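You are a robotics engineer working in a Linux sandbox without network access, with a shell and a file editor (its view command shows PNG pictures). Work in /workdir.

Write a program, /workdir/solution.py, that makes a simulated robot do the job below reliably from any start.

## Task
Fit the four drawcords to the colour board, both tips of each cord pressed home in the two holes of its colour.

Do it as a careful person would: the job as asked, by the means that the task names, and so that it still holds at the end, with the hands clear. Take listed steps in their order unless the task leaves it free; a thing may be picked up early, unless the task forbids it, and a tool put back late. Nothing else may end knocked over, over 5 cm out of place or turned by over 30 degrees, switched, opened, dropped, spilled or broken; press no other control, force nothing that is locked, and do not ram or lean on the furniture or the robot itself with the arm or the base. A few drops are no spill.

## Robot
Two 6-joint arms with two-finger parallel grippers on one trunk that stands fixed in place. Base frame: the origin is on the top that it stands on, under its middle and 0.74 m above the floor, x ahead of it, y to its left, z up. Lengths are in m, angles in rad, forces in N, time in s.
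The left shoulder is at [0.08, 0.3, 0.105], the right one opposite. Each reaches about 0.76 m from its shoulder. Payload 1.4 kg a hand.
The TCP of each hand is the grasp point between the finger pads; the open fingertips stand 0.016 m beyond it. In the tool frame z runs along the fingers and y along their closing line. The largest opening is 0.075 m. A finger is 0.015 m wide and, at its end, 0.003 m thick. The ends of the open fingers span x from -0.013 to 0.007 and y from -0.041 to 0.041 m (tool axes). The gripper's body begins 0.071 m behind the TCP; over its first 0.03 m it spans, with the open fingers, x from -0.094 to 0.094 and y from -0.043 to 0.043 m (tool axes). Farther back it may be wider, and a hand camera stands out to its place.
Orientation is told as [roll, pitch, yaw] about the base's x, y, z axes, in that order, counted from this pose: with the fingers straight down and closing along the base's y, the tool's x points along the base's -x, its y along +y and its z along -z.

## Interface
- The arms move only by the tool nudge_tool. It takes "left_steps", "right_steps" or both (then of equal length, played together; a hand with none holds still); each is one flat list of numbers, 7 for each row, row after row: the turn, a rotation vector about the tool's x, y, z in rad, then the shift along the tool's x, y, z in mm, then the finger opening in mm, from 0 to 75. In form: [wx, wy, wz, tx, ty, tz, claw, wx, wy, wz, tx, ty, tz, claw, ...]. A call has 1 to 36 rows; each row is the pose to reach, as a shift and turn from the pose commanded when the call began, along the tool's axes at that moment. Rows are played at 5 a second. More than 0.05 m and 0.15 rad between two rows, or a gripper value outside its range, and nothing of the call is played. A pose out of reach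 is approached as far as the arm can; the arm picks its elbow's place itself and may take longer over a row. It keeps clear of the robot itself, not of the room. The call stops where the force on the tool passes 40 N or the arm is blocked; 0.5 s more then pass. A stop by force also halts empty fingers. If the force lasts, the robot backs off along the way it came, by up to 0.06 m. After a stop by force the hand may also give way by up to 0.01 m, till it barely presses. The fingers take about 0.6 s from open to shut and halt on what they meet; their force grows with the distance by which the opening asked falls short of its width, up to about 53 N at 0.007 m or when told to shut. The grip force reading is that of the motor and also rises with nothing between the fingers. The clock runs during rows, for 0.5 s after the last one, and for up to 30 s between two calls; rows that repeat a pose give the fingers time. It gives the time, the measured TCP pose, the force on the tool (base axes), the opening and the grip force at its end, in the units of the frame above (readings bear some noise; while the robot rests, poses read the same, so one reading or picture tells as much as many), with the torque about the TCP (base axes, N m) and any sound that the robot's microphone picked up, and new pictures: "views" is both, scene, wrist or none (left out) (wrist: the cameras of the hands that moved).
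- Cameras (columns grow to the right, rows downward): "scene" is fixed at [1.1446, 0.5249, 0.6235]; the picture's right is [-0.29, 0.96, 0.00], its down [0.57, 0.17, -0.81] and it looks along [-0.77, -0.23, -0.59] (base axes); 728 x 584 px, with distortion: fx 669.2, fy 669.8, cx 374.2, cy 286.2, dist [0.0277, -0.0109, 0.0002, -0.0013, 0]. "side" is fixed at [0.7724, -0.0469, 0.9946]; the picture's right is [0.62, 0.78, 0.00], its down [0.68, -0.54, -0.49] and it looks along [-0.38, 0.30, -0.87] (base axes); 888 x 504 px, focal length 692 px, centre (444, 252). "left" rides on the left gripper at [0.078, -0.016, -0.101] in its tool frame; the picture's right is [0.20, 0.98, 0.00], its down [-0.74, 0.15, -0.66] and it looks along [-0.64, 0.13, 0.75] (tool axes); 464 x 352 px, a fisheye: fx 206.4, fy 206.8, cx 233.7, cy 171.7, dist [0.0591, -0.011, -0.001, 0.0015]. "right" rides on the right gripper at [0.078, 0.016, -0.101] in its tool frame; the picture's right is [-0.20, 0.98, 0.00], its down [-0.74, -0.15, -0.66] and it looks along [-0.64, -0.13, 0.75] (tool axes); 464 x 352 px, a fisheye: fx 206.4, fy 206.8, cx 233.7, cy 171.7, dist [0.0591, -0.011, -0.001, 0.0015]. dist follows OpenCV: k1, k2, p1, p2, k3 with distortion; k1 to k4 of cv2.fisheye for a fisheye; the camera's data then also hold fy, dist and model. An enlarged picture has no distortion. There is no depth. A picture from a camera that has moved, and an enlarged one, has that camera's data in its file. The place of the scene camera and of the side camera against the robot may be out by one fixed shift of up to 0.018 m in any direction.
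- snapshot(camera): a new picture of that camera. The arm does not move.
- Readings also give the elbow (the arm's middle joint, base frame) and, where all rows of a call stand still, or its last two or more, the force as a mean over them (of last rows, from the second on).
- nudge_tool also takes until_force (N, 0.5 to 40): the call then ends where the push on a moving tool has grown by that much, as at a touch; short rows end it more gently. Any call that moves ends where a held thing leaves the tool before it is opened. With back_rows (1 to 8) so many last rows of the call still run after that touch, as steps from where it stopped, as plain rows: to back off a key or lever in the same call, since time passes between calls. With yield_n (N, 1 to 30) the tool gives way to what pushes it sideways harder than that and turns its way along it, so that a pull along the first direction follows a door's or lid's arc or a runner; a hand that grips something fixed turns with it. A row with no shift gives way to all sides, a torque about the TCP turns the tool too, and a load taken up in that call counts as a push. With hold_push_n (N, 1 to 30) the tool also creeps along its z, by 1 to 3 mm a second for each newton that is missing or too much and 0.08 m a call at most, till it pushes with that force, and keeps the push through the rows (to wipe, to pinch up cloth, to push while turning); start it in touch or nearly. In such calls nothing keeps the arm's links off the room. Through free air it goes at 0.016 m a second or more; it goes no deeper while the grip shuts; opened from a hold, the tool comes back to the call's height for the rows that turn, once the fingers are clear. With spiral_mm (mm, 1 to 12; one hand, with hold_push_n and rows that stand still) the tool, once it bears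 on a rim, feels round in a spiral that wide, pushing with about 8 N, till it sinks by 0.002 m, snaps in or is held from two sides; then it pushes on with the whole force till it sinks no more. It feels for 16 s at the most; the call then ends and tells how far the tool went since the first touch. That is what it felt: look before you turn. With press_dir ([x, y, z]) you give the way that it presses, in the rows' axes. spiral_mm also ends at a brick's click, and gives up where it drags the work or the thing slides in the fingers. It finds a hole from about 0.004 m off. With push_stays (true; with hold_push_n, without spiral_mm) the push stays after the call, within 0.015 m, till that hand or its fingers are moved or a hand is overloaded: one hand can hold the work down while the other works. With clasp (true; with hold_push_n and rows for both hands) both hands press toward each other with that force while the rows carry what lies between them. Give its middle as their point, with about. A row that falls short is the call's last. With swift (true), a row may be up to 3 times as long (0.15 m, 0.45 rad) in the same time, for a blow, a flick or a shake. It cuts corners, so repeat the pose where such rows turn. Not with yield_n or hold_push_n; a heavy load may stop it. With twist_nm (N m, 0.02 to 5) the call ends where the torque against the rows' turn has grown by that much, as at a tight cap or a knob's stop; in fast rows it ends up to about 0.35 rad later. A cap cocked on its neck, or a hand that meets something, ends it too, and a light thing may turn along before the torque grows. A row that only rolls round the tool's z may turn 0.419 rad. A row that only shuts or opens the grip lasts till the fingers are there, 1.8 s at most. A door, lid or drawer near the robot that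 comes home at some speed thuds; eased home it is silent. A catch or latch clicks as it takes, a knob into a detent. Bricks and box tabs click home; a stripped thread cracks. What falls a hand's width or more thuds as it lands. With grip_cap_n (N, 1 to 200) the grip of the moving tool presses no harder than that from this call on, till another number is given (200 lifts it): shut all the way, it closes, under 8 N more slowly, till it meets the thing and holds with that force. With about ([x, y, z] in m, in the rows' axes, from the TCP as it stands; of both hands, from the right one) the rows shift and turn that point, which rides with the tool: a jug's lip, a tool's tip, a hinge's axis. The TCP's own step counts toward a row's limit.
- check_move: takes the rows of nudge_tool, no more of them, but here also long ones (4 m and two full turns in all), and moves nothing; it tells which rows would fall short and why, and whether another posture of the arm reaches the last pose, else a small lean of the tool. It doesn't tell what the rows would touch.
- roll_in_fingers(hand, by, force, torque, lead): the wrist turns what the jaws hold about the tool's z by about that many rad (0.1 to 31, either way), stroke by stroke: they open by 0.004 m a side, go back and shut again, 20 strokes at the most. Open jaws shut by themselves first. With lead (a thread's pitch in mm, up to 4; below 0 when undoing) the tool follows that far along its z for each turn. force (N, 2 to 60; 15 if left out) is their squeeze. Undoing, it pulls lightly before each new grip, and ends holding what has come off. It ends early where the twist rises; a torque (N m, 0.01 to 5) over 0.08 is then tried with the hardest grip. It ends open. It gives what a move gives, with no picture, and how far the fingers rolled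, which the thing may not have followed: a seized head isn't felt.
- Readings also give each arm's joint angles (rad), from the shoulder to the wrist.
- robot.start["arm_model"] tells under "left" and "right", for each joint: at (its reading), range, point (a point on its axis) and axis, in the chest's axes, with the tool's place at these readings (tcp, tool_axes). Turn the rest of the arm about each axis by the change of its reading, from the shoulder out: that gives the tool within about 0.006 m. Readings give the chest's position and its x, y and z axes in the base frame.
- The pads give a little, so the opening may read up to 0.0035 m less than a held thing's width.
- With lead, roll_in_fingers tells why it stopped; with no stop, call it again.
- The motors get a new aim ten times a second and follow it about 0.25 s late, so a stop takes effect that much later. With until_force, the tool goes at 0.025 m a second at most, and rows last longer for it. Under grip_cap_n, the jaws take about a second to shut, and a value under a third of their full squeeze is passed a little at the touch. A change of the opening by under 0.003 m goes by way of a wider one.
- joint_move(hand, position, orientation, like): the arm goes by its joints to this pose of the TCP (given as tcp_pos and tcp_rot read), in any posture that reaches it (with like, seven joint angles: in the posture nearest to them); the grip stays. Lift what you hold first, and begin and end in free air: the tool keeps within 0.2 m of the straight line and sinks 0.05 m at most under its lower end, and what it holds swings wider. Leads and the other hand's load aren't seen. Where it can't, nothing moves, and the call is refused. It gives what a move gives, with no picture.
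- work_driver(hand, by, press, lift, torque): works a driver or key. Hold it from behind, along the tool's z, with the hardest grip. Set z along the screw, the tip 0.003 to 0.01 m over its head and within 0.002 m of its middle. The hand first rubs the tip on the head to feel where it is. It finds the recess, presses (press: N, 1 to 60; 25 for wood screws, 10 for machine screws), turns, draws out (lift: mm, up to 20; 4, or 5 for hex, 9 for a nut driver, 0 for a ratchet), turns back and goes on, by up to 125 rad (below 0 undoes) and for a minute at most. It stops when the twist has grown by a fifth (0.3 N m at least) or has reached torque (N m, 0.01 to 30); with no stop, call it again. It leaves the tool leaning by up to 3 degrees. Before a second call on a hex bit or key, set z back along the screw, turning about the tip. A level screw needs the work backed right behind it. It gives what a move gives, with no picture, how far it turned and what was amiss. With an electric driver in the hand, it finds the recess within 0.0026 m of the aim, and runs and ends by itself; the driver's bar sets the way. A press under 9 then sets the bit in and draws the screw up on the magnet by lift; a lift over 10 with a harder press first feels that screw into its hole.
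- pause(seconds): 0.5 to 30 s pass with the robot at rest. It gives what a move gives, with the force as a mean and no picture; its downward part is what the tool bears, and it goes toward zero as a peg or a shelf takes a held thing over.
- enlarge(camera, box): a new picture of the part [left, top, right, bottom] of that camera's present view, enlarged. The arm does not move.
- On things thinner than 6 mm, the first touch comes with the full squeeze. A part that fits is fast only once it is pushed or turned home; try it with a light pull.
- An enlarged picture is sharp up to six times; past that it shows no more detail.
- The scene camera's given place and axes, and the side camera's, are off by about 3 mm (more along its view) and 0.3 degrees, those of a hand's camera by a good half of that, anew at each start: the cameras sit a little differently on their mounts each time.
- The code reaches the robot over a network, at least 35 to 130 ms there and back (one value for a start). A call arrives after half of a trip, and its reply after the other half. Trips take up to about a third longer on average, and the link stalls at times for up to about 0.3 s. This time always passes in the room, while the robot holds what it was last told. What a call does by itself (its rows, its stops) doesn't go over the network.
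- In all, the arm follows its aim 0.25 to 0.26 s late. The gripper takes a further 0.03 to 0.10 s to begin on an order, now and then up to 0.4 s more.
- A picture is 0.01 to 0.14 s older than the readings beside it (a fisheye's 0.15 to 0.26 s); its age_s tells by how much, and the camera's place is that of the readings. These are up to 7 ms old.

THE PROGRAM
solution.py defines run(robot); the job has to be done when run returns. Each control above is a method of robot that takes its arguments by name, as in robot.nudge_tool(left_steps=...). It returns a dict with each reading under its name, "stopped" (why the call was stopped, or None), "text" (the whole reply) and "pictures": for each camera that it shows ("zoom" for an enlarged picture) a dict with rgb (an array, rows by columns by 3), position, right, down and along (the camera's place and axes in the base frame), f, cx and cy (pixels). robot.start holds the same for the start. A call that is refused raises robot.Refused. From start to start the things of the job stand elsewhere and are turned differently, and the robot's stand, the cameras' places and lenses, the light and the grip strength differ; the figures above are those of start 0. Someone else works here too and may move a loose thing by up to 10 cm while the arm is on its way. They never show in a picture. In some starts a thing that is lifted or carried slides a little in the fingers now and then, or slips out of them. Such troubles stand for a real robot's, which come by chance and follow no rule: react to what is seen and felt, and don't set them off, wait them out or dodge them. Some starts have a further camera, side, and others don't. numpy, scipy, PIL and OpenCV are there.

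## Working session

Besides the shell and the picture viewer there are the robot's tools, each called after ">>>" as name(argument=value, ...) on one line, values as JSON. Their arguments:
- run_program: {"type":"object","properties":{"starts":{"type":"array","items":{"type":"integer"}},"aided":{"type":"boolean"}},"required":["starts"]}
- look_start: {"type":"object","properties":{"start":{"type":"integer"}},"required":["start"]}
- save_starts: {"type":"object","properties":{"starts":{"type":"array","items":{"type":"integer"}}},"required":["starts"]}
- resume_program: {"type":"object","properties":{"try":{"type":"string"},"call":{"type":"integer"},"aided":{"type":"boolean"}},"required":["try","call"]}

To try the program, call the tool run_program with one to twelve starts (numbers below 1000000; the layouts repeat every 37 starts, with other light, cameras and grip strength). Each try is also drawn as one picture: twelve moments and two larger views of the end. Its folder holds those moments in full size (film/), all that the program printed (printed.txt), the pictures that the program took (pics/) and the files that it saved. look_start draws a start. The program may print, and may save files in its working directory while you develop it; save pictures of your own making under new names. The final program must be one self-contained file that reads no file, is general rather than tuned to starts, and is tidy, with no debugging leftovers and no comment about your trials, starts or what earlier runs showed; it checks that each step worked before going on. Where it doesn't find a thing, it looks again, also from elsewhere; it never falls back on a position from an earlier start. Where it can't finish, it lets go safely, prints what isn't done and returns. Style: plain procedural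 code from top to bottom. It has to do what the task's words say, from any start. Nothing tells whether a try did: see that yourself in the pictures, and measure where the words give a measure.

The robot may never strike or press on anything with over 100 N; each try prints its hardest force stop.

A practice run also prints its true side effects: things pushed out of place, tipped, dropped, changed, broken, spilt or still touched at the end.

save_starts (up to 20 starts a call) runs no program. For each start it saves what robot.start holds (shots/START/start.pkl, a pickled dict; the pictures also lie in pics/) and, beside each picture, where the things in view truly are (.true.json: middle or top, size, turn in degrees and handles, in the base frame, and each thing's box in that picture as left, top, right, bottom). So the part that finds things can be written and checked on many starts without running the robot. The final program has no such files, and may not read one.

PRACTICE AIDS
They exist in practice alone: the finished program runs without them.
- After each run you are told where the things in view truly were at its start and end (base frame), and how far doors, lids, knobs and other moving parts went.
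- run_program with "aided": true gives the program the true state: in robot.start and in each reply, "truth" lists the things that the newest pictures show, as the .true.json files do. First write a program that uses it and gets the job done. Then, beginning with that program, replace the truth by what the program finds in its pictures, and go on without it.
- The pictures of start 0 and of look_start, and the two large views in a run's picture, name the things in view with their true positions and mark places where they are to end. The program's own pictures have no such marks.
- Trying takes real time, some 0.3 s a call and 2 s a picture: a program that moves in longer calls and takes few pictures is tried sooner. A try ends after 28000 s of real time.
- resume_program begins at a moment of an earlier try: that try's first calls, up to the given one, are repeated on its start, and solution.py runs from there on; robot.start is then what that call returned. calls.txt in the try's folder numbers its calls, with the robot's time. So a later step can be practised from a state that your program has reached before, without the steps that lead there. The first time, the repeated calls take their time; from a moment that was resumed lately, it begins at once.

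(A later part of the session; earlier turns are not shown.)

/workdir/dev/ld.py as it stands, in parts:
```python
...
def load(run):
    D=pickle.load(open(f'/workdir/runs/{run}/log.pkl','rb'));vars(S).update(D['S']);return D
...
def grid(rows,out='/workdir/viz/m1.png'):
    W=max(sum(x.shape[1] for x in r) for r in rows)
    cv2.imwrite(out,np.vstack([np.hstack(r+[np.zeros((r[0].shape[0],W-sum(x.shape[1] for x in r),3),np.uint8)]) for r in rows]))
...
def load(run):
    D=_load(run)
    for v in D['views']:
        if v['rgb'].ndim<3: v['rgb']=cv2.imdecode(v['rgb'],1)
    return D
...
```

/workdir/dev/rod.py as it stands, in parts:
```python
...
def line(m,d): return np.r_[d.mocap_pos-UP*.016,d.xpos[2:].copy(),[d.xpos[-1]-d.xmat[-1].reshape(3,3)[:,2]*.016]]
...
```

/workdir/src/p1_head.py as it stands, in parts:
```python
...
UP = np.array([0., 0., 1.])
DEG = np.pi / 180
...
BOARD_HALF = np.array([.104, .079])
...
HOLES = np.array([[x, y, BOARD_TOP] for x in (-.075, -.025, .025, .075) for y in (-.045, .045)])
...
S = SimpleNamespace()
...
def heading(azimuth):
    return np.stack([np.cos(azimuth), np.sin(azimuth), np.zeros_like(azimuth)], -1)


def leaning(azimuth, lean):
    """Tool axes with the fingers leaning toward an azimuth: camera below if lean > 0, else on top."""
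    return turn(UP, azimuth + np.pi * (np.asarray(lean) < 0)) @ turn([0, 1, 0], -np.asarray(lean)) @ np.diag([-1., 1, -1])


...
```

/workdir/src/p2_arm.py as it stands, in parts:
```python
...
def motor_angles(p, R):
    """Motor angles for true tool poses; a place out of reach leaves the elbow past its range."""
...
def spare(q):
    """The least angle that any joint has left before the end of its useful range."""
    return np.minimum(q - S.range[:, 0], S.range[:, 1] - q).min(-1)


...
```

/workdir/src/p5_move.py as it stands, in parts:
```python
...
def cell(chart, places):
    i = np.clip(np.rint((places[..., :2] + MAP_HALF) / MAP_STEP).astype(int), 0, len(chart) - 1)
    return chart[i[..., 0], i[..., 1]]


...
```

View /workdir/start0/pics/000_scene.png

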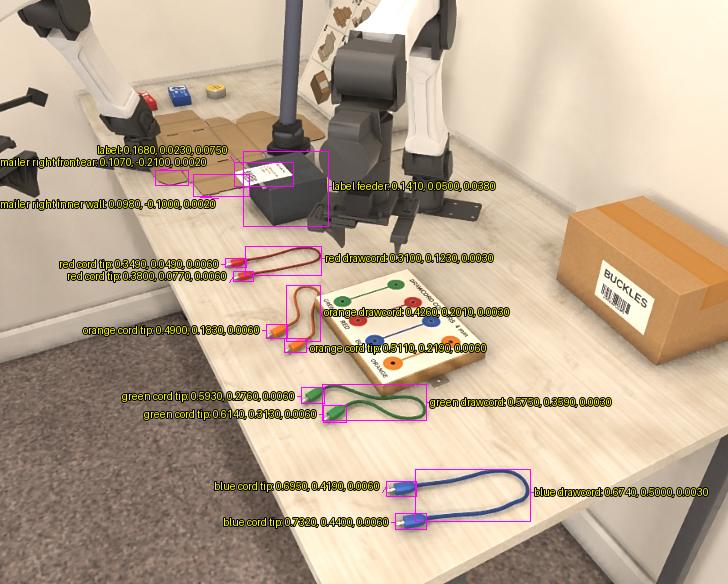

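```bash
cd /workdir; ls runs/020_start0 runs/020_start0/film | head -40; head -120 runs/020_start0/trace.txt | cut -c1-220
```

```text
runs/020_start0:
calls.txt
film
film.png
fits0.jpg
log.pkl
pics
printed.txt
shots0.jpg
shots1.jpg
solution.py
trace.txt

runs/020_start0/film:
00_0s.png
01_36s.png
02_83s.png
03_122s.png
04_189s.png
05_290s.png
06_447s.png
07_571s.png
08_671s.png
09_789s.png
10_972s.png
11_1076s.png
[22 35s] survey 9 [1.5 3.1 1.1 1.3 1.3 3.3 2.  1.8 1.2] [-0.5, 4.5, -15.2, -76.5, -8.9, 79.6, 27.2, -3.3, 0.2, 2.0, 3.3, -6.8, 0.2, 0.8, -1.7, -4.2, -0.4, -0.7, -3.8]
[23 35s] ===== orange
[30 38s] chart [556, 636, 204, 584] [0, 0, 0, 0]
[30 38s] rough 2 o[-33, -138, 7] az-78 tilt85 p[0.74] b0.01 e[0, -1, 1]/90 | o[-73, -149, 7] az-73 tilt88 p[0.7] b0.01 e[0, -2, 1]/90 
[31 38s] examine 5 o[-73, -149, 7] az-81 tilt84 p[0.74] b0.04 e[0, -2, 1]/90 | o[-33, -138, 7] az-80 tilt86 p[0.74] b0.05 e[0, -1, 1]/90 
[31 38s] take 0.006 slant 34 cost 0.59 [ 0.24 -0.73 -0.64] [-76.2, -136.3, 14.8]
[35 44s] again 1 o[-74, -148, 6] az-74 tilt90 p[0.74 0.62] b0.04 e[-1, -1, 0]/90 
[37 48s] down [2.5, -0.2, 0.3] F [-1.5, 1.3, 3.7] open 0.0245
[38 49s] shut [-0.2, -2.0, 0.6] F [-1.0, -0.2, 3.4] open 0.011
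[44 59s] hanging 1 o[86, -19, 139] az144 tilt26 p[0.75 0.83] b0.06 e[0, -2, 1]/27 
[45 59s] offset [-19.9, 45.0, -77.1] side -1
[50 71s] touch 1.6 [-3.6, -0.2, 8.1]
[54 73s] in hand 1 o[66, -33, 43] az164 tilt1 p[0.57 0.37] b0.01 e[-1, -2, 1]/3 | was [-1.8, 0.0, 16.1] 39 now [-1.6, -0.0, 16.7] 39 0 
[54 73s] seating 6 [ 0.53  0.31 -0.79] 0.14
[61 81s] aim [-1.4, -1.3, 2.4] F [1.4, -0.4, -0.6]
[62 83s] press 5 [-0.4, -0.6, -4.0] F [1.7, 0.2, 5.9]
   ! 63 85.8 None ['heard: snap']
[63 86s] press 12 [-1.8, -0.4, -10.7] F [-1.4, -0.1, 10.5]
[71 93s] examine 2 o[104, -18, 32] az101 tilt56 p[0.8  0.72] b0.04 e[0, -2, 0]/56 | o[117, -14, 19] az10 tilt64 p[0.06 0.52] b0.01 e[12, 2, -13]/56 
[71 93s] take 0.006 slant 30 cost 0.01 [ 0.43  0.25 -0.87] [69.9, -47.9, 43.2]
[75 100s] down [-1.3, -1.6, -3.1] F [-0.8, -0.2, 0.9] open 0.0319
[76 102s] shut [-1.3, -1.4, -4.0] F [1.7, -2.1, 2.7] open 0.0105
   ! 77 103.9 None ['heard: pop']
[83 110s] hanging 2 o[106, -35, 58] az143 tilt26 p[0.69 0.44] b0.04 e[-1, -2, 0]/26 | o[92, -26, 43] az148 tilt20 p[ 0.69 -0.12] b0.34 e[-15, 7, -15]/26 
[84 110s] offset [-14.5, 43.3, -65.9] side -1.0
[89 120s] touch 7.4 [-0.3, -0.2, 5.8]
[90 121s] touch 1.3 [0.8, -1.0, 8.0]
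[94 122s] in hand 1 o[69, -33, 46] az-149 tilt2 p[0.54 0.37] b0.01 e[-1, -2, 2]/2 | was [2.4, 0.0, 11.2] 30 now [2.6, -0.1, 11.6] 32 0 
[94 122s] seating 6 [ 0.46  0.27 -0.85] 0.08
[101 130s] aim [1.8, -0.9, 4.1] F [2.5, -1.0, -0.1]
[102 133s] press 5 [0.2, -0.2, -4.1] F [0.0, 0.7, 5.5]
   ! 103 135.3 None ['heard: snap']
[103 135s] press 12 [-1.7, -0.9, -10.4] F [0.9, 0.0, 11.2]
[111 142s] examine 2 o[95, -9, 30] az107 tilt64 p[0.8  0.72] b0.05 e[-1, -2, -1]/64 | o[110, -7, 13] az93 tilt54 p[-0.    0.68] b0.01 e[13, 0, -18]/64 
[111 142s] take 0.006 slant 30 cost 0.01 [ 0.43  0.25 -0.87] [69.9, -47.9, 43.2]
[116 150s] down [-0.3, -1.0, -3.9] F [1.1, -1.1, 3.1] open 0.0314
[117 151s] shut [-0.6, -0.5, -4.8] F [-1.1, -0.7, 3.5] open 0.0108
   ! 118 153.7 None ['heard: pop']
[133 179s] chart [557, 622, 204, 595] [0, 0, 0, 0]
[133 179s] rough 1 o[119, 157, 6] az-21 tilt88 p[0.64] b0.05 e[-3, -1, 0]/90 
[134 179s] examine 5 o[120, 157, 6] az-28 tilt89 p[0.64] b0.09 e[-1, -2, 0]/90 | o[127, 150, 15] az80 tilt21 p[0.66] b0.09 e[6, -9, 9]/90 
[134 179s] take 0.006 slant 39 cost 0.17 [ 0.68 -0.36 -0.64] [106.6, 164.2, 14.7]
[138 184s] again 1 o[120, 158, 6] az-27 tilt89 p[0.64 0.61] b0.09 e[-1, -1, 0]/90 
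[141 189s] down [6.4, -0.9, 5.6] F [-0.2, 0.7, 3.8] open 0.0236
[142 190s] shut [6.3, -1.0, 5.4] F [-1.6, -0.5, 4.6] open 0.0106
[148 201s] hanging 1 o[81, 4, 81] az97 tilt17 p[0.73 0.66] b0.02 e[0, -1, 1]/17 
[149 201s] offset [-24.3, 66.1, -138.2] side -1
[154 215s] touch 3.5 [-2.9, -0.6, 8.9]
[158 216s] in hand 1 o[71, -29, 44] az-176 tilt1 p[0.73 0.46] b0.03 e[0, -2, 1]/2 | was [2.1, 0.0, 11.1] 37 now [6.3, 0.1, 15.3] 37 0 
[158 216s] seating 6 [ 0.5   0.29 -0.82] 0.14
[165 225s] aim [0.6, 0.6, 2.4] F [4.9, -1.9, -0.2]
[166 227s] press 5 [-0.4, -0.0, -4.0] F [2.7, -0.5, 5.7]
   ! 167 229.4 None ['heard: snap']
[167 229s] press 12 [-1.7, -0.1, -9.7] F [0.4, -1.8, 10.1]
[175 236s] examine 2 o[93, -19, 33] az-15 tilt51 p[0.71 0.62] b0.03 e[-2, -1, 0]/53 | o[109, -14, 12] az89 tilt54 p[-0.02  0.54] b0.03 e[15, 4, -21]/53 
[175 236s] take 0.006 slant 22 cost 0.85 [ 0.6   0.27 -0.75] [82.1, -21.5, 44.1]
[179 244s] down [-3.5, -4.4, 3.0] F [-0.5, -1.6, 3.5] open 0.0319
[180 246s] shut [-1.1, -2.8, 5.5] F [-0.5, -2.1, 4.0] open 0.0112
[185 256s] touch -4.5 [3.6, -3.7, 12.3]
[190 258s] in hand 1 o[78, 10, 38] az-129 tilt8 p[0.57 0.57] b0.03 e[-2, -2, 0]/12 | was [-1.0, 0.0, 22.2] 22 now [0.1, 0.6, 22.1] 31 0 
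[190 258s] seating 7 [ 0.39  0.33 -0.86] 0.15
[198 270s] aim [7.9, -27.5, 1.4] F [3.8, -4.1, 2.4]
[199 272s] press 5 [7.2, -27.9, -1.1] F [3.7, -3.9, 9.2]
[205 282s] touch 0.7 [4.2, -2.4, 7.0]
[210 284s] in hand 1 o[75, 15, 44] az-65 tilt2 p[0.6  0.61] b0.03 e[-2, -2, 0]/12 | was [-0.3, 0.6, 22.8] 31 now [0.1, 0.6, 22.4] 32 -0 
[210 284s] seating 7 [ 0.41  0.34 -0.85] 0.13
[218 294s] aim [7.4, -25.4, 1.8] F [4.0, -3.1, 2.2]
[219 297s] press 5 [6.6, -26.7, -0.8] F [3.4, -4.6, 9.1]
[225 305s] aim [9.1, -24.9, 1.8] F [5.6, -4.5, 2.0]
[226 307s] press 5 [8.4, -26.1, -1.5] F [2.5, -4.6, 10.4]
[232 316s] aim [7.7, -25.0, 2.3] F [3.1, -3.1, 1.7]
[233 318s] press 5 [6.9, -26.1, -1.4] F [4.1, -4.8, 11.0]
[239 327s] aim [7.4, -24.7, 1.8] F [7.1, -3.6, 2.0]
[240 329s] press 5 [7.1, -25.1, -1.3] F [5.1, -3.8, 10.8]
[246 338s] aim [6.5, -24.0, 1.9] F [4.7, -3.4, 0.7]
[247 340s] press 5 [5.7, -25.6, -0.3] F [4.4, -3.3, 8.8]
[253 349s] aim [7.3, -24.2, 3.9] F [3.4, -3.2, 1.2]
[254 351s] press 5 [6.3, -25.4, -1.2] F [5.8, -4.8, 10.5]
[260 359s] aim [8.6, -23.5, 4.5] F [6.6, -3.9, -0.3]
[261 362s] press 5 [6.8, -25.8, -0.3] F [4.6, -3.0, 8.7]
[267 371s] touch 1.5 [0.6, -2.6, 9.2]
[272 374s] in hand 1 o[73, 17, 44] az-8 tilt2 p[0.63 0.56] b0.03 e[-2, -2, 1]/11 | was [0.0, 0.6, 22.4] 32 now [0.3, 0.5, 22.3] 31 0 
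[272 374s] seating 7 [ 0.39  0.33 -0.86] 0.13
[280 384s] aim [6.9, -22.1, 3.3] F [6.3, -3.9, 0.0]
[281 387s] press 5 [5.3, -24.1, -0.8] F [2.5, -3.3, 7.3]
[287 394s] aim [9.6, -20.9, 2.7] F [5.2, -4.4, 2.2]
[288 396s] press 5 [8.1, -22.9, -0.6] F [3.0, -5.2, 11.7]
[294 405s] aim [8.4, -20.6, 2.9] F [6.3, -3.9, 0.0]
[295 407s] press 5 [6.0, -22.0, -1.1] F [5.2, -3.3, 8.5]
[301 416s] aim [6.9, -20.4, 3.4] F [6.6, -3.2, 0.0]
[302 418s] press 5 [5.5, -21.6, -1.0] F [4.8, -2.2, 8.2]
[308 426s] aim [4.4, -21.0, 4.9] F [7.4, -3.0, 0.2]
[309 428s] press 5 [2.6, -23.2, -0.7] F [4.8, -3.2, 8.1]
[315 435s] aim [4.1, -21.2, 3.1] F [4.9, -2.2, 2.0]
[316 437s] press 5 [4.1, -22.1, -1.2] F [2.3, -2.9, 8.8]
[322 444s] aim [7.4, -20.9, 3.8] F [1.2, -2.8, 1.4]
[323 447s] press 5 [7.5, -22.5, -0.9] F [3.3, -4.4, 9.0]
[335 460s] examine 1 o[76, 13, 36] az5 tilt52 p[0.78 0.67] b0.05 e[0, -2, -1]/27 
[335 460s] take 0.006 slant 17 cost 0.98 [ 0.49  0.38 -0.78] [66.4, 7.7, 47.2]
[340 469s] down [-3.6, 0.8, 5.7] F [0.7, -1.3, 4.9] open 0.0315
[341 470s] shut [2.1, 3.7, 8.8] F [-0.7, 0.4, 6.8] open 0.0006
[345 480s] take 0.006 slant 30 cost 0.01 [ 0.43  0.25 -0.87] [69.9, -47.9, 43.2]
[350 487s] down [0.7, -1.5, -1.6] F [0.1, -1.3, 1.5] open 0.0321
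[351 489s] shut [0.1, -0.6, -2.0] F [-0.3, -1.0, 1.6] open 0.0107
   ! 352 491.5 None ['heard: pop']
[359 499s] hanging 1 o[81, 2, 39] az140 tilt9 p[0.74 0.58] b0.03 e[0, -2, 1]/10 
[360 499s] offset [-37.0, 75.5, -96.2] side -1.0
[365 511s] touch 11.9 [1.3, -2.2, 9.6]
[366 512s] touch 2.6 [-2.4, -1.2, 10.5]
[370 514s] in hand 1 o[67, -29, 42] az170 tilt3 p[0.51 0.48] b0.03 e[-1, -2, 3]/4 | was [3.9, 0.0, 5.3] 30 now [3.8, 0.2, 6.3] 32 -0 
[385 540s] chart [555, 634, 204, 595] [0, 0, 0, 0]
[385 540s] rough 1 o[111, 182, 8] az-8 tilt77 p[0.74] b0.02 e[-4, -1, 0]/66 
[386 540s] examine 3 o[110, 184, 7] az-13 tilt82 p[0.74] b0.03 e[-5, 0, -1]/66 | o[120, 173, 17] az48 tilt33 p[0.74] b0.06 e[5, -10, 9]/66 
[386 540s] take 0.006 slant 32 cost 0.09 [ 0.75 -0.17 -0.64] [97.3, 186.4, 14.9]
[390 546s] again 1 o[112, 182, 9] az-9 tilt76 p[0.75 0.72] b0.04 e[-3, -1, 1]/66 
[392 550s] down [-0.1, -2.8, -2.9] F [-0.5, -0.5, 2.0] open 0.0239
[393 551s] shut [0.5, -1.9, -2.6] F [-0.8, -0.3, 1.3] open 0.0103
[400 565s] hanging 0  [[98, 77, 33, 46], [109, -63, 125, 16]]
[401 565s] offset [-20.0, 34.6, -115.0] side -1
[406 577s] touch -3.8 [1.1, -2.3, 13.0]
```

View /workdir/runs/020_start0/shots0.jpg

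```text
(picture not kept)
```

```bash
cd /workdir; cat > dev/r2.py <<'E'
exec(open('/workdir/dev/ld.py').read())
D=load('020_start0');S.calibration=np.zeros(19);S.board=np.array([.4375,.339,0,np.pi/4]);S.seated=set()
print(S.range.T)
az=np.arange(20,121,10)*DEG
print('lying grip at .2 along lane',np.round(az/DEG))
for c in range(4):
    h=HOLES[2*c+1]*[1,1,0]
    print(c,np.round(spare(motor_angles(h+.2*heading(az)+UP*.012,leaning(az,50*DEG+0*az))),2), np.round(cell(S.open_table,h+.24*heading(az)),2))
print('start of draw in: pin azimuth')
pa=np.arange(-130,-29,10)*DEG;print(np.round(pa/DEG))
for c in range(4):
    h=HOLES[2*c+1]*[1,1,0]
    for lean in (52,35):
        print(c,lean,np.round(spare(motor_angles(h+.215*heading(np.array(70*DEG))+.06*heading(pa)+UP*.23,leaning(pa,lean*DEG+0*pa))),2))
print('top, seating az');sa=np.arange(10,101,10)*DEG
for c in range(4):
    h=HOLES[2*c+1]
    print(c,'top',np.round(spare(motor_angles(h+UP*.19,leaning(sa,-37*DEG+0*sa))),2))
    print(c,'in ',np.round(spare(motor_angles(h+UP*.02,leaning(sa,-37*DEG+0*sa))),2))
    print(c,'out',np.round(spare(motor_angles(HOLES[2*c]+UP*.02,leaning(sa,-37*DEG+0*sa))),2))
    print(c,'toplying',np.round(spare(motor_angles(h+UP*.19,leaning(sa,50*DEG+0*sa))),2))
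ims=[]
for r in sorted(glob.glob('/workdir/runs/020*')):
    load(os.path.basename(r));im=np.clip(128+S.open_table*1500,0,255).astype(np.uint8);im[abs(S.open_table)<.002]=0
    im=cv2.cvtColor(im.T[::-1].copy(),cv2.COLOR_GRAY2BGR);px=lambda P:(int((P[0]+.6)/.003),399-int((P[1]+.6)/.003))
    cv2.rectangle(im,px(-BOARD_HALF),px(BOARD_HALF),(0,0,255))
    for c in range(4):
        cv2.line(im,px(HOLES[2*c+1]),px(HOLES[2*c+1]+.23*heading(np.array(70*DEG))),(255,0,0))
    D=pickle.load(open(r+'/log.pkl','rb'))
    for k,P in enumerate(D['states'][0]['lying']):
        for p in P: im[px(p)[1],px(p)[0]]=[(0,160,0),(0,0,255),(255,0,0),(0,140,255)][k]
    ims.append(im[50:330,70:350])
grid([ims[:4],ims[4:]])
E
python3 dev/r2.py
```

```text
[[-0.7331 -0.5859  0.5949 -1.5159  0.2849 -2.0395]
 [ 1.1694  2.0395  2.5543  1.5159  2.8567  2.0395]]
lying grip at .2 along lane [ 20.  30.  40.  50.  60.  70.  80.  90. 100. 110. 120.]
0 [ 0.42  0.39  0.36  0.34  0.32  0.32  0.15 -0.12 -0.36 -0.58 -0.78] [0.16 0.12 0.09 0.05 0.03 0.02 0.03 0.07 0.09 0.06 0.03]
1 [ 0.36  0.33  0.31  0.28  0.27  0.26  0.25 -0.03 -0.28 -0.5  -0.69] [0.15 0.11 0.09 0.06 0.03 0.01 0.01 0.03 0.06 0.1  0.07]
2 [ 0.32  0.29  0.26  0.24  0.23  0.22  0.22  0.04 -0.21 -0.44 -0.63] [ 0.16  0.11  0.08  0.05  0.05  0.01 -0.   -0.    0.02  0.06  0.1 ]
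3 [ 0.28  0.25  0.23  0.21  0.2   0.19  0.19  0.09 -0.16 -0.39 -0.59] [ 0.13  0.13  0.09  0.05  0.02  0.04  0.01 -0.01 -0.    0.02  0.06]
start of draw in: pin azimuth
[-130. -120. -110. -100.  -90.  -80.  -70.  -60.  -50.  -40.  -30.]
0 52 [-0.89 -0.8  -0.68 -0.53 -0.34 -0.23 -0.23 -0.22 -0.21 -0.19 -0.17]
0 35 [-0.65 -0.57 -0.48 -0.36 -0.24 -0.11 -0.08 -0.08 -0.08 -0.08 -0.08]
1 52 [-1.11 -0.97 -0.8  -0.61 -0.38 -0.2  -0.2  -0.19 -0.18 -0.17 -0.15]
1 35 [-0.78 -0.69 -0.58 -0.45 -0.31 -0.17 -0.07 -0.07 -0.07 -0.07 -0.07]
2 52 [-1.17 -1.09 -0.99 -0.86 -0.58 -0.22 -0.18 -0.18 -0.17 -0.15 -0.14]
2 35 [-0.97 -0.89 -0.8  -0.7  -0.59 -0.37 -0.17 -0.07 -0.07 -0.07 -0.07]
3 52 [-1.11 -1.03 -0.93 -0.79 -0.63 -0.48 -0.17 -0.16 -0.15 -0.14 -0.13]
3 35 [-0.91 -0.83 -0.78 -0.73 -0.68 -0.62 -0.56 -0.51 -0.46 -0.42 -0.39]
top, seating az
0 top [ 0.22  0.1  -0.02 -0.14 -0.26 -0.37 -0.48 -0.59 -0.69 -0.81]
0 in  [ 0.11  0.25  0.38  0.52  0.39  0.27  0.16  0.07 -0.02 -0.09]
0 out [ 0.34  0.56  0.47  0.3   0.15  0.   -0.14 -0.27 -0.4  -0.63]
0 toplying [ 0.34  0.14 -0.07 -0.28 -0.46 -0.61 -0.74 -0.85 -0.96 -1.06]
1 top [-0.    0.23  0.09 -0.06 -0.21 -0.36 -0.51 -0.68 -0.9  -0.92]
1 in  [-0.    0.24  0.44  0.59  0.44  0.29  0.16  0.03 -0.08 -0.18]
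1 out [ 0.17  0.4   0.53  0.34  0.16 -0.01 -0.2  -0.43 -0.58 -0.61]
1 toplying [ 0.47  0.32  0.1  -0.14 -0.37 -0.57 -0.77 -0.98 -1.15 -1.19]
2 top [-0.17  0.07  0.17  0.   -0.18 -0.38 -0.64 -0.8  -0.84 -0.87]
2 in  [-0.17  0.07  0.3   0.52  0.47  0.29  0.13 -0.03 -0.19 -0.35]
2 out [ 0.02  0.25  0.47  0.37  0.16 -0.07 -0.44 -0.52 -0.67 -0.8 ]
2 toplying [ 0.57  0.45  0.22 -0.04 -0.31 -0.6  -0.93 -1.01 -1.08 -1.13]
3 top [-0.29 -0.06  0.17  0.03 -0.2  -0.54 -0.68 -0.73 -0.88 -1.03]
3 in  [-0.29 -0.06  0.17  0.39  0.47  0.27  0.06 -0.16 -0.49 -0.54]
3 out [-0.11  0.12  0.35  0.37  0.11 -0.31 -0.56 -0.76 -0.93 -1.08]
3 toplying [ 0.61  0.52  0.3   0.02 -0.33 -0.69 -0.82 -0.93 -1.01 -1.07]
```

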